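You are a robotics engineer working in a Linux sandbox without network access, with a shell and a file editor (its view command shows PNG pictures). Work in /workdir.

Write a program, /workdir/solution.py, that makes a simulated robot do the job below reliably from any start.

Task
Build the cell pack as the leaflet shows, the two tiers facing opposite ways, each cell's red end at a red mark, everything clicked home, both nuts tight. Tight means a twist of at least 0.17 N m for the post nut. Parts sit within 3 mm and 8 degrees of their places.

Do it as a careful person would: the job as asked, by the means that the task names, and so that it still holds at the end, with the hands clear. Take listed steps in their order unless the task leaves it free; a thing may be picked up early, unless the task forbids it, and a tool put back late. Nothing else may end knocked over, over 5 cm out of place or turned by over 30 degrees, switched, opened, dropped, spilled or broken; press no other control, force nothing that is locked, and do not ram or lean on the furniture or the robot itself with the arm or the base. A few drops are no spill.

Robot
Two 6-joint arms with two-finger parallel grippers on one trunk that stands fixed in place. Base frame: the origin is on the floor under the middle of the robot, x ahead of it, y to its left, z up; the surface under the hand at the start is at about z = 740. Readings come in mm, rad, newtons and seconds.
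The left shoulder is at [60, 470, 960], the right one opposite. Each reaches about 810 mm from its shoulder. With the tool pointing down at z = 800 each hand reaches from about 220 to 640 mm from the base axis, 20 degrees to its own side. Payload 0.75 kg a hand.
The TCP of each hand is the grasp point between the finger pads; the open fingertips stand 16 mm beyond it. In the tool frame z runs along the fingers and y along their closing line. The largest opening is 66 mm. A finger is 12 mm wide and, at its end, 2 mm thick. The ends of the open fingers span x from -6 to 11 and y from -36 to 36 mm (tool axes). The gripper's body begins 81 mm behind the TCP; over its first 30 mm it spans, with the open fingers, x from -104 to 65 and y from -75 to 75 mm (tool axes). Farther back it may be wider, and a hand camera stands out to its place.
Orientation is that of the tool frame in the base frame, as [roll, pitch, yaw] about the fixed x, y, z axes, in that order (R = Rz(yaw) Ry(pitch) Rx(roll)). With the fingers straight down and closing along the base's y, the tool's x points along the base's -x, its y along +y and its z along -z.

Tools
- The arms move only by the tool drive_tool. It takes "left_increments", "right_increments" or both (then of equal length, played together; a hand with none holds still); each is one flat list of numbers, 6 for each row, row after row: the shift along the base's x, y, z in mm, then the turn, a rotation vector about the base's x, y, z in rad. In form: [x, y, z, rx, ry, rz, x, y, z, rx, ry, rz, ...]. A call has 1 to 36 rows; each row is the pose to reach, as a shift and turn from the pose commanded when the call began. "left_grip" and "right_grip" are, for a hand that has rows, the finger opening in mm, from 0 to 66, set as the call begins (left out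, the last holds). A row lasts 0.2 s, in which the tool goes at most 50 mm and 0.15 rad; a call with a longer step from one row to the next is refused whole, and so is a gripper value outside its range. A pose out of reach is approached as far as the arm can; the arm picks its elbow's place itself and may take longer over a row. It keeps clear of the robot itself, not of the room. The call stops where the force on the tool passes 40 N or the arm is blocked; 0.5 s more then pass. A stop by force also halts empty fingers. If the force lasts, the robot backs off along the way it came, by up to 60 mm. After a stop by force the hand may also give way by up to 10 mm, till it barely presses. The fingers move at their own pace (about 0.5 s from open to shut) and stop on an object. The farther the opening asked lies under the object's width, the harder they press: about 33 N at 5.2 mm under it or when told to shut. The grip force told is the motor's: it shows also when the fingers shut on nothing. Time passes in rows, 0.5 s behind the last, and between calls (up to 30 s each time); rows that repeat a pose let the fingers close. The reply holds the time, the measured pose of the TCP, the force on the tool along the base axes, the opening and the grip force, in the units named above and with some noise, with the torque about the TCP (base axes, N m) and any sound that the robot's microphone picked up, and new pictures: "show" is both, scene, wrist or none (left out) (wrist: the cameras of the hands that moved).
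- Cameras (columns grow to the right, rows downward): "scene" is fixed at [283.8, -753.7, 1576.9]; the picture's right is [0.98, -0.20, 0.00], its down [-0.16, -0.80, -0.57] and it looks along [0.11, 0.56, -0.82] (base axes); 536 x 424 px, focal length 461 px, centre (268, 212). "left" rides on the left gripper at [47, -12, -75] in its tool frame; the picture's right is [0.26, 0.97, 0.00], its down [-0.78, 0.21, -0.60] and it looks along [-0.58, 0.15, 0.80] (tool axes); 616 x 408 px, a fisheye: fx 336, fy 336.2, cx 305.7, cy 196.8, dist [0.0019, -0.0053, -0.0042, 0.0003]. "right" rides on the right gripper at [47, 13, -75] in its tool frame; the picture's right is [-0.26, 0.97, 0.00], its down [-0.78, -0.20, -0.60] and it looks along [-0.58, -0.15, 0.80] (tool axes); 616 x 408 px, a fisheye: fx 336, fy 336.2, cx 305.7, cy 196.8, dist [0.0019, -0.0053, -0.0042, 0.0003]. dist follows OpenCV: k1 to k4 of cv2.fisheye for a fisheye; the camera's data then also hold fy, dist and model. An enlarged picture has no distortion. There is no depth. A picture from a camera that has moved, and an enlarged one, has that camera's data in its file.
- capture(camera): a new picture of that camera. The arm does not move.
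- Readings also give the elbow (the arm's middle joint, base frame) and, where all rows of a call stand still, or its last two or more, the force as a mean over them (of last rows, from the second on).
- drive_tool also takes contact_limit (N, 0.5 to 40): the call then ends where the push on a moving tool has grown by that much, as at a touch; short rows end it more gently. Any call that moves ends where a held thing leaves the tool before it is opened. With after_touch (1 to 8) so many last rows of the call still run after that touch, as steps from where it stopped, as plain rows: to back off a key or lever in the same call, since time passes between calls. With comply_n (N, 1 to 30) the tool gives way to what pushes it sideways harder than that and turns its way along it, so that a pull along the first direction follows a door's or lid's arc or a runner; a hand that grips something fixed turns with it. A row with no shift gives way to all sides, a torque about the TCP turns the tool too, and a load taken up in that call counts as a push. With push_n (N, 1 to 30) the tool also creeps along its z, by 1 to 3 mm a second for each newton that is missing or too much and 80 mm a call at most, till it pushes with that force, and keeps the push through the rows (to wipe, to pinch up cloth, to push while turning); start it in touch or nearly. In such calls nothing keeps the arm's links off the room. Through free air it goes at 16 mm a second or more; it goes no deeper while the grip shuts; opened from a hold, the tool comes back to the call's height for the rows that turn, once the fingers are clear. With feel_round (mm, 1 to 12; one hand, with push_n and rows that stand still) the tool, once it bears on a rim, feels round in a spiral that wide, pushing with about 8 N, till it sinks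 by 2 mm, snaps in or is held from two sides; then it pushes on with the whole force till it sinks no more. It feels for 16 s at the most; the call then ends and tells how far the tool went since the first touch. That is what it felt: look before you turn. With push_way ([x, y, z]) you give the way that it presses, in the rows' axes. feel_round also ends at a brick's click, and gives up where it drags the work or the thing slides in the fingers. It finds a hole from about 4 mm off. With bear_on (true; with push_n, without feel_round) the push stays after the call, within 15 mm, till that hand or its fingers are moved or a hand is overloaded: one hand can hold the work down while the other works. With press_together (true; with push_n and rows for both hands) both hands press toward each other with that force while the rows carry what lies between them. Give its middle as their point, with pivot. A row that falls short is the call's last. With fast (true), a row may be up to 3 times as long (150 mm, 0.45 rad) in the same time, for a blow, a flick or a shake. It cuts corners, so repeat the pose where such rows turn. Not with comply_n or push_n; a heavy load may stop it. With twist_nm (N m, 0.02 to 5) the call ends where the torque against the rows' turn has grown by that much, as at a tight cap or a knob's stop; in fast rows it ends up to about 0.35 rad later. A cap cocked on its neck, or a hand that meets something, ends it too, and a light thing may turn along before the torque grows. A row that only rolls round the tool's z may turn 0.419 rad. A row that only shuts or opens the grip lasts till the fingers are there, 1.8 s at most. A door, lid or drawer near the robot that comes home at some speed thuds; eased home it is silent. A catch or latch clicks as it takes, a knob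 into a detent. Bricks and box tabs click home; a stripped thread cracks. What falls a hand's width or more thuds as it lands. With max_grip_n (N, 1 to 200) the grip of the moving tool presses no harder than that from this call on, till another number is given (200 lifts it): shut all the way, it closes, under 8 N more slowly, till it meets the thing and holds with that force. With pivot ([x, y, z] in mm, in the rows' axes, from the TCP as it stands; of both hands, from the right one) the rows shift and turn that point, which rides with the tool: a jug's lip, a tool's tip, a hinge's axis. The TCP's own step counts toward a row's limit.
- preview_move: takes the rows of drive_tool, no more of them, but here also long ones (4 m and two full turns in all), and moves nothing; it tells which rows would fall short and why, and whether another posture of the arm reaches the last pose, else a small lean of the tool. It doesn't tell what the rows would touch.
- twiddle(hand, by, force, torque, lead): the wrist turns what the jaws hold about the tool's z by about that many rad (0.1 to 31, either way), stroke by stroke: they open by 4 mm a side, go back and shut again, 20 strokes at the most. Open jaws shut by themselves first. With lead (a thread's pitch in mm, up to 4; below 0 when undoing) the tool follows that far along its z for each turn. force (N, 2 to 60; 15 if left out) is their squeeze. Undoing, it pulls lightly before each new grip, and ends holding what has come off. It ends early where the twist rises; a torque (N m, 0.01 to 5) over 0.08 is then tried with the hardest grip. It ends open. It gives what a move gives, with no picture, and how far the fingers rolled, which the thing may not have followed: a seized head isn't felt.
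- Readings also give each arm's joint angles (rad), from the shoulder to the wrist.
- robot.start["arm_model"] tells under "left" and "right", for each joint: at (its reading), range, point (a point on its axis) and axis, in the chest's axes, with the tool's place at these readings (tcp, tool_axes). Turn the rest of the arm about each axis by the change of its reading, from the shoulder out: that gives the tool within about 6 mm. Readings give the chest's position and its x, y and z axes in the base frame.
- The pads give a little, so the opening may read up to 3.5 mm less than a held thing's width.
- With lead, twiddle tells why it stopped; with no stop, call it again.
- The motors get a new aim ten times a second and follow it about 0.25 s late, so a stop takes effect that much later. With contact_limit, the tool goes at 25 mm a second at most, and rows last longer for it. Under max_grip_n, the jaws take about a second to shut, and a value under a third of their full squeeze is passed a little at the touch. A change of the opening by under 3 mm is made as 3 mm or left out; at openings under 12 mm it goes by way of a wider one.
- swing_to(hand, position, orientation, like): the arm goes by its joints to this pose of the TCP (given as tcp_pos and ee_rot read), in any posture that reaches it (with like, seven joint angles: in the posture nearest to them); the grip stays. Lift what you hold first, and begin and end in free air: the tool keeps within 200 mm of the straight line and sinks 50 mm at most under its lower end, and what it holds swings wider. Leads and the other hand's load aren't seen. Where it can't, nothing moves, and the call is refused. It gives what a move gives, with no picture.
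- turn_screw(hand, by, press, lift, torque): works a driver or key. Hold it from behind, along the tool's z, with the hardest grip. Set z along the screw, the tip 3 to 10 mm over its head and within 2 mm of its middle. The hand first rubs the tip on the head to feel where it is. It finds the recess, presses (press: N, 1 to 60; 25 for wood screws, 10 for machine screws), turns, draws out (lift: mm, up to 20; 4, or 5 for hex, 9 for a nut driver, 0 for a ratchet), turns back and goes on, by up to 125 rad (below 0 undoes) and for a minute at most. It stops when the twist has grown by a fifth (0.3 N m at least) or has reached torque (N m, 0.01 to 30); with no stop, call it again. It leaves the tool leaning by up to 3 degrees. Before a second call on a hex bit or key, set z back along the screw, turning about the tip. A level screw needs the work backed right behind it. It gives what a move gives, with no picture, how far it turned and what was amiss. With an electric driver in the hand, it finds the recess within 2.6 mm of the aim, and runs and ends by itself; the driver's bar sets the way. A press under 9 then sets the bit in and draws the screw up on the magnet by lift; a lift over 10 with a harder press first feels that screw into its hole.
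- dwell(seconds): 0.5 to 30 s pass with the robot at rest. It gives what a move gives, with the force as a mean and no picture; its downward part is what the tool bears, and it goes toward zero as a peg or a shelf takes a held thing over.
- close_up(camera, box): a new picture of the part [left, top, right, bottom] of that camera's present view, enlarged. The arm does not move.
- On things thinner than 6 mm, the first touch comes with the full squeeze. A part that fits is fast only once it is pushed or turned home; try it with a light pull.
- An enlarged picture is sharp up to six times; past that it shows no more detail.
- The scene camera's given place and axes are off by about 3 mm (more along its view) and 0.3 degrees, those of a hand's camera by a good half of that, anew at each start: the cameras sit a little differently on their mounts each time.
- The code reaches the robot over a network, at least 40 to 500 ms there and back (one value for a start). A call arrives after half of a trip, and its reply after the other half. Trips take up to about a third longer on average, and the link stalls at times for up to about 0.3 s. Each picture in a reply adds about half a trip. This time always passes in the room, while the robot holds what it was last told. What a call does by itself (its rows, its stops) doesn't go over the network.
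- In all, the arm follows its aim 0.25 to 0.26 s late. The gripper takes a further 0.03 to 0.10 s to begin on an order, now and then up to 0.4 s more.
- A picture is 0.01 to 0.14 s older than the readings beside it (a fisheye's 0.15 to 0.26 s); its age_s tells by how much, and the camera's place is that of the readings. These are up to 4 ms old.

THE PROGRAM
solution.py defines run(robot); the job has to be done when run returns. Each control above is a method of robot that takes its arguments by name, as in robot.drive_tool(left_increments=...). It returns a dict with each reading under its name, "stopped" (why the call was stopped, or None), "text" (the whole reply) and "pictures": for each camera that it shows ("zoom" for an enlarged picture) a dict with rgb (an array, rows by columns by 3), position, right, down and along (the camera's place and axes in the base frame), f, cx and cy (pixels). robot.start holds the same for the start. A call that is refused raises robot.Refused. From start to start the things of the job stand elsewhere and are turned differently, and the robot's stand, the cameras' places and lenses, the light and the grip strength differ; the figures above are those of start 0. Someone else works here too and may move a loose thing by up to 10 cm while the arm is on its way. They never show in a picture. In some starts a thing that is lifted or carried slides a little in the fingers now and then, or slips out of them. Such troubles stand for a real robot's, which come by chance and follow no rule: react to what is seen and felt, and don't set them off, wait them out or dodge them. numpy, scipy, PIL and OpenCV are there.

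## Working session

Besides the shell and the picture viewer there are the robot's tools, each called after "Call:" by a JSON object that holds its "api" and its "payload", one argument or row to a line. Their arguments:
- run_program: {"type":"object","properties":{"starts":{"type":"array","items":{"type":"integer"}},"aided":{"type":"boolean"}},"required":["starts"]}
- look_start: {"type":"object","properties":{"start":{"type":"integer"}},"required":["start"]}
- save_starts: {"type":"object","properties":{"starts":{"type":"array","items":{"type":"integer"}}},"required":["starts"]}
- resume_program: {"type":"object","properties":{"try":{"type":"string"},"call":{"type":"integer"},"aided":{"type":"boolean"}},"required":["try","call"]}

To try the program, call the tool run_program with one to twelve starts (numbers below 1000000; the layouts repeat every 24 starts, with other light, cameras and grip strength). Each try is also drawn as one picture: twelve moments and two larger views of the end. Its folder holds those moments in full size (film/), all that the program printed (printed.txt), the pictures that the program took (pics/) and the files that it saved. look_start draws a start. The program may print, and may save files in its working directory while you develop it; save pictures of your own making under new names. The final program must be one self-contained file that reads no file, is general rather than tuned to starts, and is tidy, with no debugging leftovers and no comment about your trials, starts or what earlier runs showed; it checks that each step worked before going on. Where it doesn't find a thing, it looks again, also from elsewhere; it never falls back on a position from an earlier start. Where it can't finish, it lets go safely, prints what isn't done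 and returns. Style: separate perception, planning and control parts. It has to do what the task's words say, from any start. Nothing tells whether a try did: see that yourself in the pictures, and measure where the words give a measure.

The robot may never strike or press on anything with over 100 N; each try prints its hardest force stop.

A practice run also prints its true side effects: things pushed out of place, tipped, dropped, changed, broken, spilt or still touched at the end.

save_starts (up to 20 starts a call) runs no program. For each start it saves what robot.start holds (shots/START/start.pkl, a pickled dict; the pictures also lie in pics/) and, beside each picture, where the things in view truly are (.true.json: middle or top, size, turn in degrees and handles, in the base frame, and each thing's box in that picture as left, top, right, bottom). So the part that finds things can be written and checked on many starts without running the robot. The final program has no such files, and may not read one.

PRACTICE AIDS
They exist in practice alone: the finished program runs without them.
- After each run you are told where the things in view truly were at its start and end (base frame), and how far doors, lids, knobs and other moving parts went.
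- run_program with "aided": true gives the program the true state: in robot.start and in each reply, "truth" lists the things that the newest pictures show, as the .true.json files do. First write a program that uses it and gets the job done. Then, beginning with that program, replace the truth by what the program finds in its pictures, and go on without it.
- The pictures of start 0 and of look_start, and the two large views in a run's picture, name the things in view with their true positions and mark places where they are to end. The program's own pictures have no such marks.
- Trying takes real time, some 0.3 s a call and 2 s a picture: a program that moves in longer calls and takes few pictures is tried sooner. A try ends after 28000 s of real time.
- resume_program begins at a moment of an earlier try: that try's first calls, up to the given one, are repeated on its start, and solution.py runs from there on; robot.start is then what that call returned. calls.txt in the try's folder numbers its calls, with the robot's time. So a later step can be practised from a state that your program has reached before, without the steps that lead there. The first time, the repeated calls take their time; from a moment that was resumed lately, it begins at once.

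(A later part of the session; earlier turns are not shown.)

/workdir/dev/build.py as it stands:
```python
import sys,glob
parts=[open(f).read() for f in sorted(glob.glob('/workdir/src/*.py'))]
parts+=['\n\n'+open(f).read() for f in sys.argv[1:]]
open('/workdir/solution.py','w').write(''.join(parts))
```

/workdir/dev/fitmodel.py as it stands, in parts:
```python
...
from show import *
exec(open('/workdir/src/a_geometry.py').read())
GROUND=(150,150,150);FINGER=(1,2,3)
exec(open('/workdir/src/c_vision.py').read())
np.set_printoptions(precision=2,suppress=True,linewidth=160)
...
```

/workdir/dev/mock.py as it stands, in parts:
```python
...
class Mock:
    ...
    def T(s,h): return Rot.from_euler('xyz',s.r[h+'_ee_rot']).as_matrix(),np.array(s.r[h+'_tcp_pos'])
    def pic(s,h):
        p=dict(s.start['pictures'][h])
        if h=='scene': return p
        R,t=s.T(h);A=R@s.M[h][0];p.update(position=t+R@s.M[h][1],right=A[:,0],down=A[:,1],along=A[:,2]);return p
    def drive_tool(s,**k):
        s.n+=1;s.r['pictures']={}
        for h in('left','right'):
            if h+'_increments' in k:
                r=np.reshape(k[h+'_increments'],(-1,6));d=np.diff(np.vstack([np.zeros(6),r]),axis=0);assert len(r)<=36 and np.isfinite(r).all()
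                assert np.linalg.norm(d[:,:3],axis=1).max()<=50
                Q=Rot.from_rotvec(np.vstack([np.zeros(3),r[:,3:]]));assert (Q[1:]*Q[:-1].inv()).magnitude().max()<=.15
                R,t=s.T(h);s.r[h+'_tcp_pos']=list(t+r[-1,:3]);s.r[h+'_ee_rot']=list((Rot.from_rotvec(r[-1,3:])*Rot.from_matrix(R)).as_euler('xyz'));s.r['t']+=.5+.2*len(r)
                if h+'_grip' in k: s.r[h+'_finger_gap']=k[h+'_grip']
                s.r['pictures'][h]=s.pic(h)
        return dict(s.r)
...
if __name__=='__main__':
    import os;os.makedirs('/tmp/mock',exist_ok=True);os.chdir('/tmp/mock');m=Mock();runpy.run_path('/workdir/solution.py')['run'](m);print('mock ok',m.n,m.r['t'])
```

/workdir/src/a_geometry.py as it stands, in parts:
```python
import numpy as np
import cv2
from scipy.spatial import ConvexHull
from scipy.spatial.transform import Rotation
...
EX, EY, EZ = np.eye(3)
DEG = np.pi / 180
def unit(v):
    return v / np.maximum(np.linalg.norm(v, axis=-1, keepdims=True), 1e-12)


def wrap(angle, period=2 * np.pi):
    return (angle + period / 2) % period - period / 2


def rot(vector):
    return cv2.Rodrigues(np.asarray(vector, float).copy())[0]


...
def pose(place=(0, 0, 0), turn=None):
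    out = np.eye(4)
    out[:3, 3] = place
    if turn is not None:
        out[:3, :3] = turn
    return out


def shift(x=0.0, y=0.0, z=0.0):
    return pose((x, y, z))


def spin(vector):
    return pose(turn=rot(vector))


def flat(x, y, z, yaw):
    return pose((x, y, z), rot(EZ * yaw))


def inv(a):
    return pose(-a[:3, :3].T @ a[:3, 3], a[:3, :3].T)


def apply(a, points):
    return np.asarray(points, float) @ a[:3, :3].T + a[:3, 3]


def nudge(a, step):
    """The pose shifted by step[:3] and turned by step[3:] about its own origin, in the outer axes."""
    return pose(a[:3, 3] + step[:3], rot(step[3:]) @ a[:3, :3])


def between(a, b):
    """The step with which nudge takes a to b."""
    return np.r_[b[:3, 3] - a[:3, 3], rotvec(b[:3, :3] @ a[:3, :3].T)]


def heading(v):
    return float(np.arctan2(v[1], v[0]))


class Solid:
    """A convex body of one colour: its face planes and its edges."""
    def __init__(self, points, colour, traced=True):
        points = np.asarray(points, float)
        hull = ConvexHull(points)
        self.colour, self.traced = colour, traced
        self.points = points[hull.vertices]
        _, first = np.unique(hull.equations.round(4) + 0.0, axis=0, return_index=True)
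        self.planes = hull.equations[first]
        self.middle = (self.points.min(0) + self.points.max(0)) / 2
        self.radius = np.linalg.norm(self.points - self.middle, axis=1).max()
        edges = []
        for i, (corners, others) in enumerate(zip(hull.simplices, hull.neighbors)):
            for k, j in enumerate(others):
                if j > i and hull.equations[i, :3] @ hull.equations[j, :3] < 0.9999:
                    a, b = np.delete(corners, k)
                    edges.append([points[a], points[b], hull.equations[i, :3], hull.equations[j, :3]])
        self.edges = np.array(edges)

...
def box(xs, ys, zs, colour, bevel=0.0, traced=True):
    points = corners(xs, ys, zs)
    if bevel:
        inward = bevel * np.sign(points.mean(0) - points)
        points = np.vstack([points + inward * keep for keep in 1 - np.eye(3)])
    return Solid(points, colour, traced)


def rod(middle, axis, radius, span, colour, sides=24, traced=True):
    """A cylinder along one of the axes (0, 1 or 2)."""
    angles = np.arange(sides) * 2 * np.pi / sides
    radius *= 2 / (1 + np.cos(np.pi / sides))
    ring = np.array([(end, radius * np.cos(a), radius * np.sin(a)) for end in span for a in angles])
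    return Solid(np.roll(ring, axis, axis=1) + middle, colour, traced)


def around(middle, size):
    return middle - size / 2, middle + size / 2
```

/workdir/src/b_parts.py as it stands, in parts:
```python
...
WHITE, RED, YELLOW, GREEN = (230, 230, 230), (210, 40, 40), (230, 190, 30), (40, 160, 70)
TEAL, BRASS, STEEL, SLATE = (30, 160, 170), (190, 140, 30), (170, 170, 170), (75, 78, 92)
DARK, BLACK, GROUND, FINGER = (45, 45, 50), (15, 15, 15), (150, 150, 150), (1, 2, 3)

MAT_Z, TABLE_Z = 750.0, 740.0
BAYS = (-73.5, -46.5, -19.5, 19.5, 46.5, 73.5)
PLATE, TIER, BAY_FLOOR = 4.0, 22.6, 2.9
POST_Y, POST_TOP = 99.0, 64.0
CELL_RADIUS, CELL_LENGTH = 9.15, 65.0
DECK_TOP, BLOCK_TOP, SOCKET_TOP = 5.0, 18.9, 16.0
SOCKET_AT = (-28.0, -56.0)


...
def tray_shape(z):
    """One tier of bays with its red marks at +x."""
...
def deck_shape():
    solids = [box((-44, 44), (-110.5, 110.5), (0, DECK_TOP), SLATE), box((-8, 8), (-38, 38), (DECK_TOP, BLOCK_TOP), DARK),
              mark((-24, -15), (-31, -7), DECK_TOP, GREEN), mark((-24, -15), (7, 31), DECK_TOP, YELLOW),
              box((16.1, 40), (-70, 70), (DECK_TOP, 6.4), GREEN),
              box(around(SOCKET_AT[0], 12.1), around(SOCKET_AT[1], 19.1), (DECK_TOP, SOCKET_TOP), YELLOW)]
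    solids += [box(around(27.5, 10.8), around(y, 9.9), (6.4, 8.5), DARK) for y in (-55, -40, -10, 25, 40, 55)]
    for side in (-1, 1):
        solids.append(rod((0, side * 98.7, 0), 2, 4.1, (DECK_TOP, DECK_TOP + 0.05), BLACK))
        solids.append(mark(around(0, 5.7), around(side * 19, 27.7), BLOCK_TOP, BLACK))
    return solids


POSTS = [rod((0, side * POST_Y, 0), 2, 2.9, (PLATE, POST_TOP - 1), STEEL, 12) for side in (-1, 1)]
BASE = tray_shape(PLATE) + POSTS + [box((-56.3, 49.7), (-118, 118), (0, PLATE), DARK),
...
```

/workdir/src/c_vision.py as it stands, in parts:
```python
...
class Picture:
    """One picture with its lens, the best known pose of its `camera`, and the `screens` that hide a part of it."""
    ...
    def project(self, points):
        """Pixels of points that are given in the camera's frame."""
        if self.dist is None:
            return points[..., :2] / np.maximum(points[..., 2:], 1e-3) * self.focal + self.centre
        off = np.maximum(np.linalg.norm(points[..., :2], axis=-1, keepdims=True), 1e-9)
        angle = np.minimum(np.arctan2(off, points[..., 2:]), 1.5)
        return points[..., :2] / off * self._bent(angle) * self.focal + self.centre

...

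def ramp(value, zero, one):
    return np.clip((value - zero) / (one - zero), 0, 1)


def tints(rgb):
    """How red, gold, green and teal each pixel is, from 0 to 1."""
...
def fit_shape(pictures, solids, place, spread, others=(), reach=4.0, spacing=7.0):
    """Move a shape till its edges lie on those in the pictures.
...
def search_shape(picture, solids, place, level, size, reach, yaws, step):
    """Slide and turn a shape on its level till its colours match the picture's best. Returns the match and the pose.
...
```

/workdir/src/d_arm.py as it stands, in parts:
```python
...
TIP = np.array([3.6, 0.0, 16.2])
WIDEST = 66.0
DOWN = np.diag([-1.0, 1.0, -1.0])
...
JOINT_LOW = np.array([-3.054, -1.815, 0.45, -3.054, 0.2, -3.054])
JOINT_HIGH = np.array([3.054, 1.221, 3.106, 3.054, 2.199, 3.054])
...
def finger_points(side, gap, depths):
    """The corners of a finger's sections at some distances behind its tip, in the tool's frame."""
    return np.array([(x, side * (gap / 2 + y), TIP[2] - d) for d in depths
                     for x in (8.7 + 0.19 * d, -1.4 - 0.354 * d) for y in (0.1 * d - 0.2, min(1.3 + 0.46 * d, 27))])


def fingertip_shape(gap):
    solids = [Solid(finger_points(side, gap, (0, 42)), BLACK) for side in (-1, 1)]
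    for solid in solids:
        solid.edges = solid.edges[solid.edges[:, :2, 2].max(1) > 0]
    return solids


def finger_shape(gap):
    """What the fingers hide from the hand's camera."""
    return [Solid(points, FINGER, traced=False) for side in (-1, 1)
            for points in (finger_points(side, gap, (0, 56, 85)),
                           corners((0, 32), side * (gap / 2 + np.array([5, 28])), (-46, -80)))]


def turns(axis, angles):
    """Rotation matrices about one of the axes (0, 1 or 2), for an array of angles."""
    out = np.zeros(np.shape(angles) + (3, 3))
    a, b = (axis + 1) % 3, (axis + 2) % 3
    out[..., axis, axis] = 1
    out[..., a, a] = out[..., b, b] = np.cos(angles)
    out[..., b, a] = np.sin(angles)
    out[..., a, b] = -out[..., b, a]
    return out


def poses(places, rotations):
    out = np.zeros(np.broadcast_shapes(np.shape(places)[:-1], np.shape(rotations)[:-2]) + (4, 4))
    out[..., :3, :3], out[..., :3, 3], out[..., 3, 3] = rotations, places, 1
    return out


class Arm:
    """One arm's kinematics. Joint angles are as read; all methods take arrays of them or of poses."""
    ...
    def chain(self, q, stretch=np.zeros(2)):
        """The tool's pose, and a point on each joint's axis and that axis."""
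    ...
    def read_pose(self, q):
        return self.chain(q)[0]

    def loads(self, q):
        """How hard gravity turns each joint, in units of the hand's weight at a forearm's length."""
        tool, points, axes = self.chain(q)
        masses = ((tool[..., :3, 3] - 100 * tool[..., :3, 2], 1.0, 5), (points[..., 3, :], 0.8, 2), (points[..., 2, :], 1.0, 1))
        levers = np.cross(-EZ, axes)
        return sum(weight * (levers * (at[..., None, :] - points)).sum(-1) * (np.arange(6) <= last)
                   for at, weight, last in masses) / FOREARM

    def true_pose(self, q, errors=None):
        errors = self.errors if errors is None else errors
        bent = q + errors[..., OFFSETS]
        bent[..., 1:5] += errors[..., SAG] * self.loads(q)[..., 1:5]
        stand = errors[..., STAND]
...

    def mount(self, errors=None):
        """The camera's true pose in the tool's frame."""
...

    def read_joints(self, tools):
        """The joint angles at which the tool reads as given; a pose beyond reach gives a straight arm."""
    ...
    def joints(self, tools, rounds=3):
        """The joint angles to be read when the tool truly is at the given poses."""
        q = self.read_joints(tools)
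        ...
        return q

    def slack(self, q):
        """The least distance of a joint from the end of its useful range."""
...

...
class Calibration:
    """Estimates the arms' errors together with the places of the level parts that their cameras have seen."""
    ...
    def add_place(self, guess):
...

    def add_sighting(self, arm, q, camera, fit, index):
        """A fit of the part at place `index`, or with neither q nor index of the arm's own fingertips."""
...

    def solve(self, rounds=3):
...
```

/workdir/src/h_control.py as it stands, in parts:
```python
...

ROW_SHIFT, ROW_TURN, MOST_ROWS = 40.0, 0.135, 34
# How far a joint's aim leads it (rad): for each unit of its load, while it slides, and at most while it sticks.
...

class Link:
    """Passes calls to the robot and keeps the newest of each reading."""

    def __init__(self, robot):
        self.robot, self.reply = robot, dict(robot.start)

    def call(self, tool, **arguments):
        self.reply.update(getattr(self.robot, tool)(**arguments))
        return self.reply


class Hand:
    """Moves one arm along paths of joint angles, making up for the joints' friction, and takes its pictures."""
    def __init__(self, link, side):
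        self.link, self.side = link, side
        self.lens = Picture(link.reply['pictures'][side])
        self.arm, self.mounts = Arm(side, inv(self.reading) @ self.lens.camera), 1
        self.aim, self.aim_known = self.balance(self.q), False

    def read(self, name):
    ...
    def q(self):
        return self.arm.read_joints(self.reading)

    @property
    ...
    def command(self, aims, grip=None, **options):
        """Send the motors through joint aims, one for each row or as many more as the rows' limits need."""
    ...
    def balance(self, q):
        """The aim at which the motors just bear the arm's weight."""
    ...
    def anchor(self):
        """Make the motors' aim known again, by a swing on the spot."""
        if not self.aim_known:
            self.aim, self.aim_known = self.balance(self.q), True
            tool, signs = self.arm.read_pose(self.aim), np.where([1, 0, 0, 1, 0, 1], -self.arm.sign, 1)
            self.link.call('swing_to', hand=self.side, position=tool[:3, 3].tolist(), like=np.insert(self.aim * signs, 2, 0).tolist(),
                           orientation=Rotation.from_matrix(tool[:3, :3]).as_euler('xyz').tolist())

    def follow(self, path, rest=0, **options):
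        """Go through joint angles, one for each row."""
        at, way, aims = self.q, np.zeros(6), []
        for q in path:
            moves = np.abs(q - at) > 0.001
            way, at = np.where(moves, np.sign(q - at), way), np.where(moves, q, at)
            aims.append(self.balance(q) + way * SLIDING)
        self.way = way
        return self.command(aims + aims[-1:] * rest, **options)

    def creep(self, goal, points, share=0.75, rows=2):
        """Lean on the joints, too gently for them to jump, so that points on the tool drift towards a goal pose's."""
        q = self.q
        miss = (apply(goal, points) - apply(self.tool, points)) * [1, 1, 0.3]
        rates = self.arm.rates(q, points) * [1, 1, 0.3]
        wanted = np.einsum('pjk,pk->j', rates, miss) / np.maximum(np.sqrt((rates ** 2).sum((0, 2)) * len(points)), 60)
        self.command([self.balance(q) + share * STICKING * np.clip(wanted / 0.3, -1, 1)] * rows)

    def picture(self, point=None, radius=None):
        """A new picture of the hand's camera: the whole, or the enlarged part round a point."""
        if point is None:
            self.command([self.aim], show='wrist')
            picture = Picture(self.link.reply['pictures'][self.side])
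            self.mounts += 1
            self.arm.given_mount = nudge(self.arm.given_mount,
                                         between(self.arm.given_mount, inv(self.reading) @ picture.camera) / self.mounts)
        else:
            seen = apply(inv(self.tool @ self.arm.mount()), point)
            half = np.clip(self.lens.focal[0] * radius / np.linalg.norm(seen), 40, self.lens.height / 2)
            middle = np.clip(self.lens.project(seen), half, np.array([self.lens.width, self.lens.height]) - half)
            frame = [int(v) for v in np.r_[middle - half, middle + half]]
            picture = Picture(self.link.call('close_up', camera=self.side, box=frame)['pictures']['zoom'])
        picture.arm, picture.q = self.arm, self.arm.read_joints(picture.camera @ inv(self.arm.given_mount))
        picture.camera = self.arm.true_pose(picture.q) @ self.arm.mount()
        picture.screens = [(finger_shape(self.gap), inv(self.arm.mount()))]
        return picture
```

```bash
cd /workdir; python3 - <<'E'
import re
s=open('src/a_geometry.py').read()
s=s.replace("import numpy as np\nimport cv2\n","from functools import lru_cache\n\nimport cv2\nimport numpy as np\n")
s=s.replace("        self.points = points[hull.vertices]\n","        self.points, self.triangles = points[hull.vertices], points[hull.simplices]\n")
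s=s.replace('''def heading(v):''','''def ramp(value, zero, one):
    return np.clip((value - zero) / (one - zero), 0, 1)


def heading(v):''')
s+='''

def thinned(points, spacing):
    return points[np.unique(np.round(points / spacing).astype(int), axis=0, return_index=True)[1]]


def skin(solids, spacing):
    """Points all over the surfaces of solids, their corners among them."""
    points = [solid.points for solid in solids]
    for triangle in np.concatenate([solid.triangles for solid in solids]):
        count = int(np.linalg.norm(triangle - np.roll(triangle, 1, 0), axis=1).max() / spacing) + 1
        a, b = np.triu_indices(count + 1)
        points.append(np.stack([a, b - a, count - b], 1) @ triangle / count)
    return thinned(np.vstack(points), spacing)
'''
open('src/a_geometry.py','w').write(s)
s=open('src/c_vision.py').read()
s=s.replace('''def ramp(value, zero, one):
    return np.clip((value - zero) / (one - zero), 0, 1)


''','')
open('src/c_vision.py','w').write(s)

s=open('src/b_parts.py').read()
s=s[:s.index('POSTS = [rod')]
s=s.replace("DARK, BLACK, GROUND, FINGER = (45, 45, 50), (15, 15, 15), (150, 150, 150), (1, 2, 3)\n",
"DARK, BLACK, GROUND, FINGER = (45, 45, 50), (15, 15, 15), (150, 150, 150), (1, 2, 3)\nMAT_BLUE, WOOD, SMOKE = (145, 155, 180), (215, 200, 160), (105, 120, 145)\n")
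s=s.replace("MAT_Z, TABLE_Z = 750.0, 740.0","MAT_Z, TABLE_Z, RISER = 750.0, 740.0, 8.0\nROW_PITCH = 270.0")
s=s.replace("SOCKET_AT = (-28.0, -56.0)\n","SOCKET_AT, SLOT_Y = (-28.0, -56.0), 19.0\nNUT_TOP, FUSE_SIZE, PLUG_SIZE, COVER_SIZE = 17.0, (8.8, 29.05, 21.5), (9.1, 16.0, 19.0), (24.0, 82.0, 39.0)\n")
s=s.replace("around(side * 19, 27.7)","around(side * SLOT_Y, 27.7)")
s+='''def base_shape():
    posts = [rod((0, side * POST_Y, 0), 2, 2.9, (PLATE, POST_TOP - 1), STEEL, 12) for side in (-1, 1)]
    return tray_shape(PLATE) + posts + [box((-56.3, 49.7), (-118, 118), (0, PLATE), DARK), box((-55.8, -46), (41, 69), (PLATE, 15), YELLOW)]


def holder_shape():
    return tray_shape(0) + [rod((0, side * POST_Y, 0), 2, 3.9, (TIER, TIER + 0.05), BLACK) for side in (-1, 1)]


def mat_shape():
    """The mat with its pegs and stands, and the table under it."""
    solids = [box((-210, 116), (-400, 400), (TABLE_Z - MAT_Z, 0), MAT_BLUE),
              box((-265, 400), (-800, 800), (-40, TABLE_Z - MAT_Z), WOOD, traced=False)]
    solids += [box(around(x, 7.8), around(side * (165.5 + 19 * k), 2.8), (0, 3.7), DARK)
               for x in (-125, -174) for side in (-1, 1) for k in range(12)]
    return solids + [box(around(-174, thick), around(y, wide), (0, 14), DARK) for y, thick, wide in ((-17, 12, 19), (43, 10, 32), (100, 10, 32))]


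def block(size, colour, bevel=0.0):
    return box(around(0, size[0]), around(0, size[1]), (0, size[2]), colour, bevel)


def fuse_shape(colour):
    return [block(FUSE_SIZE, colour, 0.4)] + [box((-0.5, 0.5), (side * 4.55, side * 12.55), (-11.75, 0), STEEL) for side in (-1, 1)]


class Grip:
    """A place to hold a part by. The fingers come down the frame's z, close along its y and reach `depths` below it.

    The point `centre` of the pads (along the tool's x) goes to one of the `spots` on the frame's x.
    """

    def __init__(self, frame, width, depths, spots=(0,), centre=3.6):
        self.frame, self.width, self.depths, self.spots, self.centre = frame, width, depths, spots, centre


def block_grips(size, widest=45):
    """Grips on a block, from each of its sides."""
    size, grips = np.array(size), []
    for up in np.vstack([np.eye(3), -np.eye(3)]):
        for across in np.eye(3)[(up == 0) & (size < widest)]:
            along = np.cross(across, up)
            height, length = np.abs(up) @ size, np.abs(along) @ size
            depth = min(height / 2 - 0.7, 6.0)
            frame = pose(EZ * size[2] / 2 + up * max(height / 2 - 9, 0), np.stack([along, across, up], 1))
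            grips.append(Grip(frame, across @ size, (depth, depth - 3), np.linspace(-1, 1, 3 if length < 30 else 5) * (length / 2 - 7)))
    return grips


class Kind:
    """A sort of part: its shape, its grips, its tint, the turns in which it rests and those that leave it the same."""

    def __init__(self, name, shape, grips=(), tint=None, rests=((0, 0, 0),), twins=((0, 0, 0),), squeeze=30.0):
        self.name, self.shape, self.grips, self.tint, self.squeeze = name, shape, grips, tint, squeeze
        self.skin = skin(shape, 4.0) if grips else None
        self.twins = np.array([spin(turn) for turn in twins])
        self.rests = [self.resting(spin(turn)) for turn in rests]

    def resting(self, turned):
        """The pose in which the part, so turned, lies centred on the level z = 0."""
        points = apply(turned, np.vstack([solid.points for solid in self.shape]))
        middle = (points.min(0) + points.max(0)) / 2
        return shift(-middle[0], -middle[1], -points[:, 2].min()) @ turned


IS_RED, IS_GOLD, IS_GREEN, IS_TEAL = range(4)
QUARTER = np.pi / 2
UPRIGHT, ON_FACE, ON_END, UPSIDE_DOWN = (0, 0, 0), (0, QUARTER, 0), (QUARTER, 0, 0), (0, np.pi, 0)
EITHER_WAY = ((0, 0, 0), (0, 0, np.pi))

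MAT = Kind('mat', mat_shape())
BASE = Kind('base', base_shape(), [Grip(shift(z=PLATE + TIER - 3.8), 9.8, (3.3,), (-12, -6, 0, 6, 12))])
HOLDER = Kind('upper holder', holder_shape(), [Grip(shift(z=TIER - 3.8), 9.8, (3.3,), (-6, 0, 6))])
DECK = Kind('fuse deck', deck_shape(), [Grip(flat(0, 0, BLOCK_TOP - 7, QUARTER), 16.0, (5.0,), (-8, 0, 8))])
CELL = Kind('cell', [rod((0, 0, 0), 0, CELL_RADIUS, (-31.75, 16.75), TEAL), rod((0, 0, 0), 0, CELL_RADIUS, (16.75, 31.75), RED)],
            [Grip(np.eye(4), 2 * CELL_RADIUS, (4.0,), (-16, -8, 0, 8, 16))], IS_TEAL,
            twins=[EX * angle * DEG for angle in (0, -5, 5, -10, 10, -20, 20, -32, 32)])
NUT = Kind('nut', [rod((0, 0, 0), 2, 11.05, (8, NUT_TOP), BRASS), rod((0, 0, 0), 2, 6.8, (0, 8), BRASS),
                   rod((0, 0, 0), 2, 3.28, (NUT_TOP, NUT_TOP + 0.05), BLACK)],
           [Grip(shift(z=12.5), 22.5, (7.5,), centre=0.0)], IS_GOLD, twins=[EZ * angle * DEG for angle in range(0, 360, 20)])
YELLOW_FUSE, GREEN_FUSE = (Kind(name, fuse_shape(colour), block_grips(FUSE_SIZE), tint, (ON_FACE, ON_END), EITHER_WAY)
                           for name, colour, tint in (('yellow fuse', YELLOW, IS_GOLD), ('green fuse', GREEN, IS_GREEN)))
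PLUG = Kind('plug', [block(PLUG_SIZE, RED, 0.6), box(around(0, 5.4), around(0, 12.3), (-8.7, 0), YELLOW, 0.2)],
            block_grips(PLUG_SIZE), IS_RED, (ON_FACE, ON_END), EITHER_WAY)
COVER = Kind('cover', [block(COVER_SIZE, SMOKE)], block_grips(COVER_SIZE), None, (ON_FACE, UPRIGHT, UPSIDE_DOWN, ON_END), EITHER_WAY, 15.0)

# Room to leave for the leaflet behind the mat and the cloth beside it.
SURROUNDINGS = [box((135, 400), (-235, 235), (-10, 350), WHITE), box((-40, 400), (-800, -425), (-10, 60), DARK)]
'''
open('src/b_parts.py','w').write(s)

s=open('src/d_arm.py').read()
s=s.replace('''def turns(axis, angles):''','''@lru_cache(maxsize=None)
def hand_cloud(narrow, wide):
    """Points on the fingertips at two openings, on the fingers' shanks, and on the hand's body."""
    tips = skin([Solid(finger_points(side, gap, (0, 18)), FINGER) for side in (-1, 1) for gap in {narrow, wide}], 2.0)
    shanks = skin(finger_shape(wide), 6.0)
    body = [box((-40, 40), (-75, 75), (-81, -130), FINGER), box((25, 66), (-30, 30), (-68, -110), FINGER),
            box((-104, -30), (-35, 35), (-85, -140), FINGER), box((-45, 45), (-45, 45), (-130, -230), FINGER)]
    return tips, shanks[shanks[:, 2] < TIP[2] - 18], skin(body, 20.0)


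def turns(axis, angles):''')
open('src/d_arm.py','w').write(s)
E
cat > src/e_world.py <<'E'


# =====================================================================================
# What is known of the room
# =====================================================================================

class Thing:
    """A part and its pose. `landmark` is its index in the calibration for as long as nothing has touched it."""

    def __init__(self, kind, place):
        self.kind, self.place = kind, place
        self.landmark, self.mounted = None, False

    @property
    def middle(self):
        return apply(self.place, self.kind.shape[0].middle)


class Relief:
    """The heights of the room's surfaces on a grid of 1 mm."""

    CORNER, SIZE = np.array([150, -800]), np.array([620, 1600])
    # For the fingertips, the shanks and the hand's body: the least room beside and under them, and what is ample.
    TIGHT, AMPLE, TRAVEL = ((1, 0.2), (3, 1), (11, 4)), ((4, 0.2), (7, 5), (20, 12)), ((14, 14), (16, 14), (24, 14))

    def __init__(self, bodies):
        self.layers = {0: np.zeros(self.SIZE, np.float32)}
        for solids, place in bodies:
            for solid in solids:
                self.add(solid, place)

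    def add(self, solid, place):
        outline = apply(place, solid.points)[:, :2] - self.CORNER
        low, high = (np.clip(v, 0, self.SIZE).astype(int) for v in (np.ceil(outline.min(0)), outline.max(0) + 1))
        xs, ys = (np.arange(low[k], high[k], dtype=np.float32) + self.CORNER[k] - np.float32(place[k, 3]) for k in (0, 1))
        top, bottom = np.float32(np.inf), np.float32(-np.inf)
        for (a, b, c), d in zip(solid.planes[:, :3] @ place[:3, :3].T, solid.planes[:, 3]):
            level = np.add.outer(np.float32(a) * xs + np.float32(d), np.float32(b) * ys) / np.float32(-c if abs(c) > 1e-5 else -1e-5)
            top, bottom = (top, np.maximum(bottom, level)) if c < -1e-5 else (np.minimum(top, level), bottom)
        window = self.layers[0][low[0]:high[0], low[1]:high[1]]
        np.maximum(window, np.where(top >= bottom, top + np.float32(place[2, 3]), 0), out=window)

    def height(self, points, radius=0):
        """The highest surface within a radius of each point, or with a radius below 0 the lowest."""
        if radius not in self.layers:
            spread = cv2.dilate if radius > 0 else cv2.erode
            self.layers[radius] = spread(self.layers[0], np.ones((2 * abs(radius) + 1,) * 2, np.uint8))
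        rows, columns = (np.clip(points[..., k] - (self.CORNER[k] - 0.5), 0, self.SIZE[k] - 1).astype(np.intp) for k in (0, 1))
        return self.layers[radius][rows, columns]

    def room(self, tools, clouds, margins):
        """For each pose of the tool, by how much the clouds of points on it could sink before one lacks its margins."""
        least = np.full(len(tools), np.inf)
        for cloud, (beside, under) in zip(clouds, margins):
            for k in range(0, len(tools), 200):
                some = tools[k:k + 200].astype(np.float32)
                points = cloud.astype(np.float32) @ some[:, :3, :3].transpose(0, 2, 1) + some[:, None, :3, 3]
                least[k:k + 200] = np.minimum(least[k:k + 200], (points[..., 2] - self.height(points, beside)).min(1) - under)
        return least


class World:
    def __init__(self):
        self.things = []

    def add(self, kind, place):
        self.things.append(Thing(kind, place))
        return self.things[-1]

    def all(self, kind):
        return [thing for thing in self.things if thing.kind is kind]

    def the(self, kind):
        return next(iter(self.all(kind)), None)

    def bodies(self, without=()):
        return [(thing.kind.shape, thing.place) for thing in self.things if thing not in without]

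    def relief(self, without=()):
        return Relief(self.bodies(without) + [(SURROUNDINGS, mat.place) for mat in self.all(MAT)])
E
cat > src/g_plan.py <<'E'


# =====================================================================================
# Planning
# =====================================================================================

HOVER = 35.0
ROW_SHIFT, ROW_TURN = 40.0, 0.135


def leaning(yaw, tilt=0.0, towards=0.0):
    """The tool's orientation: turned about the vertical, then tilted to point towards a heading."""
    return rot(np.array([np.sin(towards), -np.cos(towards), 0]) * tilt) @ rot(EZ * yaw) @ DOWN


ORIENTATIONS = np.array([leaning(yaw * DEG, tilt * DEG, towards * DEG) for yaw in range(0, 360, 15)
                         for tilt in range(0, 51, 10) for towards in range(0, 360 if tilt else 1, 30)])


def plan_view(arm, relief, target, wish, distance):
    """Joint angles that bring a point well into the camera's picture, with the tool turned about as wished."""
    camera, off_axis = arm.given_mount[:3, 3], 24 * DEG
    sight = unit(np.array([-np.sin(off_axis), -camera[1] / 150, np.cos(off_axis)]))
    unlike = np.arccos(np.clip((np.einsum('nij,ij->n', ORIENTATIONS, wish) - 1) / 2, -1, 1)) \
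        + 2 * np.arccos(np.clip(ORIENTATIONS[:, :, 2] @ wish[:, 2], -1, 1))
    for far in distance * np.array([1, 1.25, 1.6, 2]):
        tools = poses(target - ORIENTATIONS @ (camera + far * sight), ORIENTATIONS)
        reached = np.flatnonzero(arm.slack(arm.joints(tools, 1)) > 0.08)
        best = reached[np.argsort(unlike[reached])[:150]]
        free = best[relief.room(tools[best], hand_cloud(WIDEST, WIDEST), Relief.TRAVEL) > 10]
        if len(free):
            return arm.joints(tools[free[0]])
    return None


def plan_transit(arm, relief, start, goal, gaps, load=None):
    """Joint angles from start to goal, raised on the way so that the hand and its load (points on the tool) pass over everything."""
    plain = np.linspace(start, goal, 41)
    tools = arm.true_pose(plain)
    clouds = list(hand_cloud(*gaps))
    if load is not None:
        clouds[0] = np.vstack([clouds[0], load])
    lack = np.maximum(-relief.room(tools, clouds, Relief.TRAVEL), 0)
    run = np.linalg.norm(np.diff(tools[:, :3, 3], axis=0), axis=1) + 100 * np.abs(np.diff(plain[:, 3:], axis=0)).max(1)
    run = np.r_[0, np.cumsum(run)]
    tools[:, 2, 3] += (lack - 0.5 * np.abs(run - run[:, None])).max(1)
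    raised = np.clip(plain + wrap(arm.joints(tools) - plain), JOINT_LOW, JOINT_HIGH)
    return np.vstack([start, raised, goal])


def paced(arm, path, pace=1.0):
    """A path cut into rows, at a share of the greatest speed, starting and ending gently."""
    tools = arm.read_pose(path)
    steps = np.array([between(a, b) for a, b in zip(tools, tools[1:])])
    effort = np.maximum(np.linalg.norm(steps[:, :3], axis=1) / ROW_SHIFT, np.linalg.norm(steps[:, 3:], axis=1) / ROW_TURN)
    effort = np.r_[0, np.cumsum(effort + 1e-6)]
    counts = np.arange(1, int(effort[-1] / pace / 0.93) + 4)
    speeds = np.minimum(1, np.minimum(0.4 * counts, 0.3 * counts[::-1] - 0.15))
    return np.stack([np.interp(np.cumsum(speeds) / speeds.sum() * effort[-1], effort, joint) for joint in path.T], 1)
E
python3 - <<'E'
s=open('/workdir/src/h_control.py').read()
a=s.index('ROW_SHIFT, ROW_TURN');b=s.index('class Link')
s=s[:a]+'''MOST_ROWS = 34
# How far a joint's aim leads it (rad): for each unit of its load, while it slides, and at most while it sticks.
DROOP = np.array([0, -7, -3.8, -40, -42, 0]) / 1000
SLIDING = np.array([2.4, 7, 6, 2.5, 3.4, 3]) / 1000
STICKING = np.array([3.5, 7, 7, 5.5, 5.5, 7]) / 1000
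LOADED_FRICTION = np.array([0, 4, 0, 0, 0, 0]) / 1000
STIFFNESS = np.array([240, 240, 230, 40, 40, 40])


'''+s[b:]
s=s.replace('''        self.arm, self.mounts = Arm(side, inv(self.reading) @ self.lens.camera), 1
''','''        self.arm, self.mounts = Arm(side, inv(self.reading) @ self.lens.camera), 1
        self.signs = np.where([1, 0, 0, 1, 0, 1], -self.arm.sign, 1)
''')
s=s.replace('''        return self.arm.read_joints(self.reading)
''','''        """The joint angles: their own coarse readings, refined by the reading of the tool's pose."""
        coarse = np.delete(self.read('joint angles'), 2) * self.signs
        tool, origins, axes = self.arm.chain(coarse)
        trust = 1 / np.array([0.1] * 3 + [0.001] * 3) ** 2
        rates = np.hstack([np.cross(axes, tool[:3, 3] - origins), axes])
        return coarse + np.linalg.solve(rates * trust @ rates.T + np.eye(6) / 0.0006 ** 2, rates * trust @ between(tool, self.reading))
''')
s=s.replace('''            tool, signs = self.arm.read_pose(self.aim), np.where([1, 0, 0, 1, 0, 1], -self.arm.sign, 1)
''','''            tool = self.arm.read_pose(self.aim)
''').replace("np.insert(self.aim * signs, 2, 0)","np.insert(self.aim * self.signs, 2, 0)")
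s=s.replace('''            aims.append(self.balance(q) + way * SLIDING)
        self.way = way
''','''            aims.append(self.balance(q) + way * (SLIDING + LOADED_FRICTION * self.arm.loads(q)))
''')
s=s.replace("share=0.75","share=0.65").replace("share * STICKING * np","share * (STICKING + LOADED_FRICTION * self.arm.loads(q)) * np")
a=s.index("        if point is None:\n            self.command([self.aim], show='wrist')")
s=s[:a]+'''        if point is None:
            self.command([self.aim], show='wrist')
            data = self.link.reply['pictures'][self.side]
            self.mounts += 1
            change = between(self.arm.given_mount, inv(self.reading) @ Picture(data).camera)
            self.arm.given_mount = nudge(self.arm.given_mount, change / self.mounts)
        else:
            seen = apply(inv(self.tool @ self.arm.mount()), point)
            half = np.clip(self.lens.focal[0] * radius / np.linalg.norm(seen), 40, self.lens.height / 2)
            middle = np.clip(self.lens.project(seen), half, np.array([self.lens.width, self.lens.height]) - half)
            frame = [int(v) for v in np.r_[middle - half, middle + half]]
            data = self.link.call('close_up', camera=self.side, box=frame)['pictures']['zoom']
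        return HandPicture(data, self.arm, self.q, self.gap)
'''
open('/workdir/src/h_control.py','w').write(s)
s=open('/workdir/dev/mock.py').read()
s=s.replace("                if h+'_grip' in k:","                s.joints(h)\n                if h+'_grip' in k:").replace("    def pic(s,h):","""    def joints(s,h):
        a=s.G['Arm'](h,np.eye(4));R,t=s.T(h);s.r[h+'_joint angles']=np.insert(a.read_joints(s.G['pose'](t,R))*np.where([1,0,0,1,0,1],-a.sign,1),2,0).tolist()
    def pic(s,h):""").replace("runpy.run_path('/workdir/solution.py')['run'](m)","m.G={};exec(compile(open('/workdir/solution.py').read(),'/workdir/solution.py','exec'),m.G);m.G['run'](m)")
open('/workdir/dev/mock.py','w').write(s)
E
cat > src/f_find.py <<'E'


# =====================================================================================
# Perception: finding the parts
# =====================================================================================

class HandPicture(Picture):
    """A picture of a hand's camera, whose pose follows the arm's calibration."""

    def __init__(self, data, arm, q, gap):
        super().__init__(data)
        self.arm, self.q, self.gap = arm, q, gap
        self.recalibrate()

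    def recalibrate(self):
        self.tool = self.arm.true_pose(self.q)
        self.camera = self.tool @ self.arm.mount()
        self.screens = [(finger_shape(self.gap), inv(self.arm.mount()))]


class Finder:
    """Keeps the world and the arms' calibration in step with the pictures."""

    def __init__(self, world, arms):
        self.world, self.calibration = world, Calibration(arms)

    def sight_fingers(self, picture):
        """Learn from the fingertips in a picture how the camera sits on the hand."""
        picture.screens = []
        fit = fit_shape([picture], fingertip_shape(picture.gap), picture.tool, [2, 2, 2, 0.004, 0.004, 0.004], spacing=4)
        if fit.share > 0.5:
            fit.place, turn = inv(picture.tool) @ fit.place, np.kron(np.eye(2), picture.tool[:3, :3])
            fit.information = turn.T @ fit.information @ turn
            self.calibration.add_sighting(picture.arm, None, picture.arm.mount(), fit, None)
            self.calibration.solve(1)
        picture.recalibrate()

    def fit_level(self, picture, thing, reach=None):
        """Fit one of the large level parts, where it is expected or within a reach (along x and y) of that."""
        shape, others, guesses = thing.kind.shape, self.world.bodies(without=[thing]), [thing.place]
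        if reach is not None:
            top = thing.place[2, 3] + (7 if thing.kind is DECK else 24)
            strips = int(reach[1] / 70) + 1
            guesses = [search_shape(picture, shape, shift(y=reach[1] * (2 * k + 1 - strips) / strips) @ thing.place, top, (70, 125),
                                    (reach[0], reach[1] / strips), np.arange(-1, 2) * 3 * DEG, 2.0)[1] for k in range(strips)]
        fits = [fit_shape([picture], shape, guess, [10, 10, 10, 0.07, 0.07, 0.07], others, 4 if reach is None else 6) for guess in guesses]
        best = max(fits, key=lambda fit: fit.share * min(fit.count, 100))
        best = fit_shape([picture], shape, best.place, [10, 10, 10, 0.07, 0.07, 0.07], others, 2)
        return best if best.share > 0.6 and best.count > 60 else None

    def sight(self, picture, thing, reach=None):
        """Measure a large level part and improve the calibration by it. Returns its pose as this picture has it, or None."""
        fit = self.fit_level(picture, thing, reach)
        if fit is None:
            return None
        seen = inv(picture.camera) @ fit.place
        if thing.landmark is None:
            thing.landmark = self.calibration.add_place(flat(*fit.place[:2, 3], thing.place[2, 3], heading(fit.place[:, 0])))
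        self.calibration.add_sighting(picture.arm, picture.q, picture.camera, fit, thing.landmark)
        self.calibration.solve(2)
        for other in self.world.things:
            if other.landmark is not None:
                other.place = self.calibration.places[other.landmark]
        picture.recalibrate()
        return picture.camera @ seen
E
cat > src/i_skills.py <<'E'


# =====================================================================================
# Skills
# =====================================================================================

class Failed(Exception):
    """A step did not work."""


class Worker:
    """Both hands, with what they can do to the things of the world. One hand works while the other is parked."""

    def __init__(self, robot):
        self.link, self.world = Link(robot), World()
        self.hands = {side: Hand(self.link, side) for side in ('left', 'right')}
        self.finder = Finder(self.world, [hand.arm for hand in self.hands.values()])
        self.parked = set()

    def nearer_hand(self, point):
        return self.hands['left' if point[1] > 0 else 'right']

    def park(self, hand):
        if hand not in self.parked:
            self.travel(hand, hand.arm.joints(pose((310, hand.arm.sign * 520, 990), leaning(-hand.arm.sign * 0.5))))
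            self.parked.add(hand)

    def engage(self, hand):
        for other in self.hands.values():
            if other is not hand:
                self.park(other)
        self.parked.discard(hand)

    def travel(self, hand, goal, grip=None):
        """Go to joint angles, over everything in the way."""
        gaps = sorted(float(round(gap)) for gap in (hand.gap, hand.gap if grip is None else grip))
        path = plan_transit(hand.arm, self.world.relief(), hand.q, goal, gaps)
        hand.follow(paced(hand.arm, path), grip=grip)
        hand.anchor()

    def view(self, hand, target, wish, distance):
        """A picture of a point from about the wished side, or None if the hand can get none."""
        goal = plan_view(hand.arm, self.world.relief(), target, wish, distance)
        if goal is None:
            return None
        self.engage(hand)
        self.travel(hand, goal, WIDEST)
        return hand.picture()

    def locate(self, hand, thing, reach):
        """Find a large part within a reach of where it is expected, looking from several sides if need be."""
        for yaw, along in ((0, 0), (-50, -0.5), (50, 0.5), (-90, 0), (0, 1), (0, -1)):
            target = thing.middle + EY * along * reach[1]
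            picture = self.view(hand, target, leaning(hand.arm.sign * yaw * DEG), 300)
            if picture is not None and self.finder.sight(picture, thing, reach) is not None:
                return picture
        raise Failed(f'the {thing.kind.name} is not to be seen')

    def study(self, hand, thing, views):
        """Look at a large part from several sides (yaw, tilt, heading of the tilt, distance), to calibrate the arm."""
        for yaw, tilt, towards, distance in views:
            wish = leaning(hand.arm.sign * yaw * DEG, tilt * DEG, hand.arm.sign * towards * DEG)
            picture = self.view(hand, thing.middle + [0, hand.arm.sign * 20, 10], wish, distance)
            if picture is not None:
                self.finder.sight(picture, thing, (24, 24))

    def calibrate(self):
        """Find the deck, the base, the holder and the mat, and learn from them how the arms err."""
        left, right, world = self.hands['left'], self.hands['right'], self.world
        round_side_part = ((0, 0, 0, 210), (70, 20, 90, 170), (-70, 25, -90, 170), (0, 35, 0, 200))
        round_base = ((-50, 30, -60, 190), (30, 20, -60, 200), (-100, 25, -90, 170))
        deck = world.add(DECK, flat(550, -320, MAT_Z + RISER, 0))
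        self.finder.sight_fingers(self.locate(right, deck, (110, 200)))
        self.study(right, deck, round_side_part)
        base = world.add(BASE, shift(y=ROW_PITCH, z=-RISER) @ deck.place)
        self.locate(right, base, (110, 110))
        self.study(right, base, round_base)
        holder = world.add(HOLDER, base.place @ flat(0, ROW_PITCH, 0, np.pi))
        self.finder.sight_fingers(self.locate(left, holder, (130, 130)))
        self.study(left, holder, round_side_part)
        self.study(left, base, round_base)
        world.add(MAT, base.place)

    def survey(self):
        """Look over the whole strip in front of the large parts."""
        mat = self.world.the(MAT)
        for k, y in enumerate(range(420, -421, -140)):
            target = apply(mat.place, (-150, y, 0))
            hand = self.nearer_hand(target)
            wish = leaning(0, 15 * DEG, np.pi) if k % 2 == 0 else leaning(-hand.arm.sign * 120 * DEG, 10 * DEG, hand.arm.sign * 60 * DEG)
            picture = self.view(hand, target, wish, 240)
            if picture is not None:
                self.finder.sight(picture, mat)
E
cat > dev/hooks.py <<'E'
import pickle,time,traceback,sys
np.set_printoptions(precision=2,suppress=True,linewidth=200)
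OUT=open('log.txt','w',buffering=1);PICS=[];DEV={'calls':0,'t':0}
def log(*a): print('%5.0f c%d'%(DEV['t'],DEV['calls']),*[('%.2f'%x if isinstance(x,(float,np.floating)) else x) for x in a],file=OUT)
def hook(owner,name):
    def deco(f):
        old=getattr(owner,name);setattr(owner,name,lambda *a,**k:f(old,*a,**k))
    return deco
def six(a,b): return between(a,b)*[1,1,1,57.3,57.3,57.3]
@hook(Link,'call')
def _(old,self,tool,**k):
    self.reply['stopped']=None;r=old(self,tool,**k);DEV['calls']+=1;DEV['t']=r['t']
    if r['stopped']: log('STOPPED',tool,r['stopped'])
    return r
@hook(Hand,'picture')
def _(old,self,*a,**k):
    p=old(self,*a,**k);p.number=DEV['calls']
    d={k:v for k,v in p.__dict__.items() if k not in('screens','_channels','arm','rgb')};d.update(side=self.side,errors=self.arm.errors.copy(),given=self.arm.given_mount.copy())
    if 'W' in DEV: d['world']=[(t.kind.name,t.place.copy(),t.mounted) for t in DEV['W'].world.things]
    PICS.append(d);return p
@hook(Finder,'sight')
def _(old,self,picture,thing,*a,**k):
    b=thing.place;r=old(self,picture,thing,*a,**k);f=DEV.get('fit')
    log('sight',picture.arm.side[0],thing.kind.name,'FAIL' if r is None else '%.2f %d innov %s'%(f.share,f.count,six(b,f.place)));return r
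@hook(Finder,'fit_level')
def _(old,*a,**k): DEV['fit']=old(*a,**k);return DEV['fit']
def dump(w):
    pickle.dump(dict(pics=PICS,arms={s:(h.arm.errors,h.arm.given_mount) for s,h in w.hands.items()},world=[(t.kind.name,t.place,t.mounted) for t in w.world.things]),open('dev.pkl','wb'))
E
cat > dev/x5.py <<'E'
def run(robot):
    w=DEV['W']=Worker(robot)
    try:
        w.calibrate();w.survey()
        for t in w.world.things: log(t.kind.name,t.place[:3,3],heading(t.place[:,0])/DEG)
        log('misses',np.sort(w.finder.calibration.solve(1))[-8:])
    except Failed as e: print('failed',e)
    finally: dump(w)
E
python3 dev/build.py dev/hooks.py dev/x5.py; time python3 dev/mock.py; cat /tmp/mock/log.txt
```

```text
failed the fuse deck is not to be seen
mock ok 13 27.299999999999997
    6 c5 sight r fuse deck FAIL
   10 c7 sight r fuse deck FAIL
   14 c9 sight r fuse deck FAIL
   19 c11 sight r fuse deck FAIL
   23 c13 sight r fuse deck FAIL
   27 c15 sight r fuse deck FAIL
real	0m3.008s
user	0m3.584s
sys	0m0.214s
```

```bash
cd /workdir; python3 - <<'E'
s=open('src/e_world.py').read()
s=s.replace('''    def __init__(self):
        self.things = []
''','''    def __init__(self):
        self.things = []
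        self.unseen = [([box((150, 770), (-800, 800), (TABLE_Z, 822), GROUND)], np.eye(4))]
''').replace("Relief(self.bodies(without) + [","Relief(self.bodies(without) + self.unseen + [")
open('src/e_world.py','w').write(s)
E
python3 dev/build.py dev/hooks.py dev/x5.py; python3 dev/mock.py
```

```text
failed the fuse deck is not to be seen
mock ok 13 27.299999999999997
```

Call:
{"api": "run_program", "payload": {
  "starts": [16,13]
}}

```text
start 16: the program ran to its end; ended at 153 s after 53 calls; force stops 0; side effects: none; picture: runs/016_start16/film.png
truly, at the start (base frame, mm): pack base middle [579.0, -161.0, 782.0], turned -91.0 degrees; upper cell holder middle [585.0, 109.0, 761.0], turned 89.0 degrees; fuse deck middle [579.0, -431.0, 767.0], turned -91.0 degrees; lithium cell middle [434.0, 16.0, 759.0], turned -91.0 degrees; lithium cell middle [434.0, 54.0, 759.0], turned -91.0 degrees; lithium cell middle [435.0, 92.0, 759.0], turned 89.0 degrees; lithium cell middle [358.0, 174.0, 749.0], turned -168.0 degrees; lithium cell middle [497.0, 234.0, 759.0], turned -43.0 degrees; lithium cell middle [366.0, 257.0, 749.0], turned 90.0 degrees; lithium cell middle [430.0, -334.0, 759.0], turned 89.0 degrees; lithium cell middle [429.0, -372.0, 759.0], turned -91.0 degrees; lithium cell middle [429.0, -410.0, 759.0], turned -91.0 degrees; lithium cell middle [428.0, -448.0, 759.0], turned -91.0 degrees; lithium cell middle [501.0, -513.0, 759.0], turned -165.0 degrees; lithium cell middle [335.0, -518.0, 749.0], turned -10.0 degrees; post nut middle [336.0, -211.0, 748.0], turned 45.0 degrees
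truly, at the end (base frame, mm): pack base middle [579.0, -161.0, 782.0], turned -91.0 degrees; upper cell holder middle [585.0, 109.0, 761.0], turned 89.0 degrees; fuse deck middle [579.0, -431.0, 767.0], turned -91.0 degrees; lithium cell middle [434.0, 16.0, 759.0], turned -91.0 degrees; lithium cell middle [434.0, 54.0, 759.0], turned -91.0 degrees; lithium cell middle [435.0, 92.0, 759.0], turned 89.0 degrees; lithium cell middle [358.0, 174.0, 749.0], turned -168.0 degrees; lithium cell middle [497.0, 234.0, 759.0], turned -43.0 degrees; lithium cell middle [366.0, 257.0, 749.0], turned 90.0 degrees; lithium cell middle [430.0, -334.0, 759.0], turned 89.0 degrees; lithium cell middle [429.0, -372.0, 759.0], turned -91.0 degrees; lithium cell middle [429.0, -410.0, 759.0], turned -91.0 degrees; lithium cell middle [428.0, -448.0, 759.0], turned -91.0 degrees; lithium cell middle [501.0, -513.0, 759.0], turned -165.0 degrees; lithium cell middle [335.0, -518.0, 749.0], turned -10.0 degrees; post nut middle [336.0, -211.0, 748.0], turned 45.0 degrees

start 13: the program ran to its end; ended at 141 s after 55 calls; force stops 0; side effects: none; picture: runs/016_start13/film.png
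truly, at the start (base frame, mm): pack base middle [576.0, -111.0, 782.0], turned -90.0 degrees; upper cell holder middle [578.0, 159.0, 761.0], turned 90.0 degrees; fuse deck middle [580.0, -381.0, 767.0], turned -90.0 degrees; lithium cell middle [333.0, 74.0, 749.0], turned -15.0 degrees; lithium cell middle [445.0, 65.0, 760.0], turned -103.0 degrees; lithium cell middle [428.0, 139.0, 759.0], turned 90.0 degrees; lithium cell middle [402.0, 177.0, 759.0], turned -89.0 degrees; lithium cell middle [428.0, 215.0, 759.0], turned 90.0 degrees; lithium cell middle [384.0, 397.0, 749.0], turned 117.0 degrees; lithium cell middle [430.0, -287.0, 759.0], turned 90.0 degrees; lithium cell middle [447.0, -325.0, 759.0], turned -86.0 degrees; lithium cell middle [430.0, -363.0, 759.0], turned -90.0 degrees; lithium cell middle [335.0, -356.0, 749.0], turned 3.0 degrees; lithium cell middle [329.0, -448.0, 749.0], turned -60.0 degrees; lithium cell middle [490.0, -431.0, 759.0], turned 6.0 degrees; post nut middle [335.0, -193.0, 748.0], turned 132.0 degrees
truly, at the end (base frame, mm): pack base middle [576.0, -111.0, 782.0], turned -90.0 degrees; upper cell holder middle [578.0, 159.0, 761.0], turned 90.0 degrees; fuse deck middle [580.0, -381.0, 767.0], turned -90.0 degrees; lithium cell middle [333.0, 74.0, 749.0], turned -15.0 degrees; lithium cell middle [445.0, 65.0, 760.0], turned -103.0 degrees; lithium cell middle [428.0, 139.0, 759.0], turned 90.0 degrees; lithium cell middle [402.0, 177.0, 759.0], turned -89.0 degrees; lithium cell middle [428.0, 215.0, 759.0], turned 90.0 degrees; lithium cell middle [384.0, 397.0, 749.0], turned 117.0 degrees; lithium cell middle [430.0, -287.0, 759.0], turned 90.0 degrees; lithium cell middle [447.0, -325.0, 759.0], turned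 -86.0 degrees; lithium cell middle [430.0, -363.0, 759.0], turned -90.0 degrees; lithium cell middle [335.0, -356.0, 749.0], turned 3.0 degrees; lithium cell middle [329.0, -448.0, 749.0], turned -60.0 degrees; lithium cell middle [490.0, -431.0, 759.0], turned 6.0 degrees; post nut middle [335.0, -193.0, 748.0], turned 132.0 degrees
```

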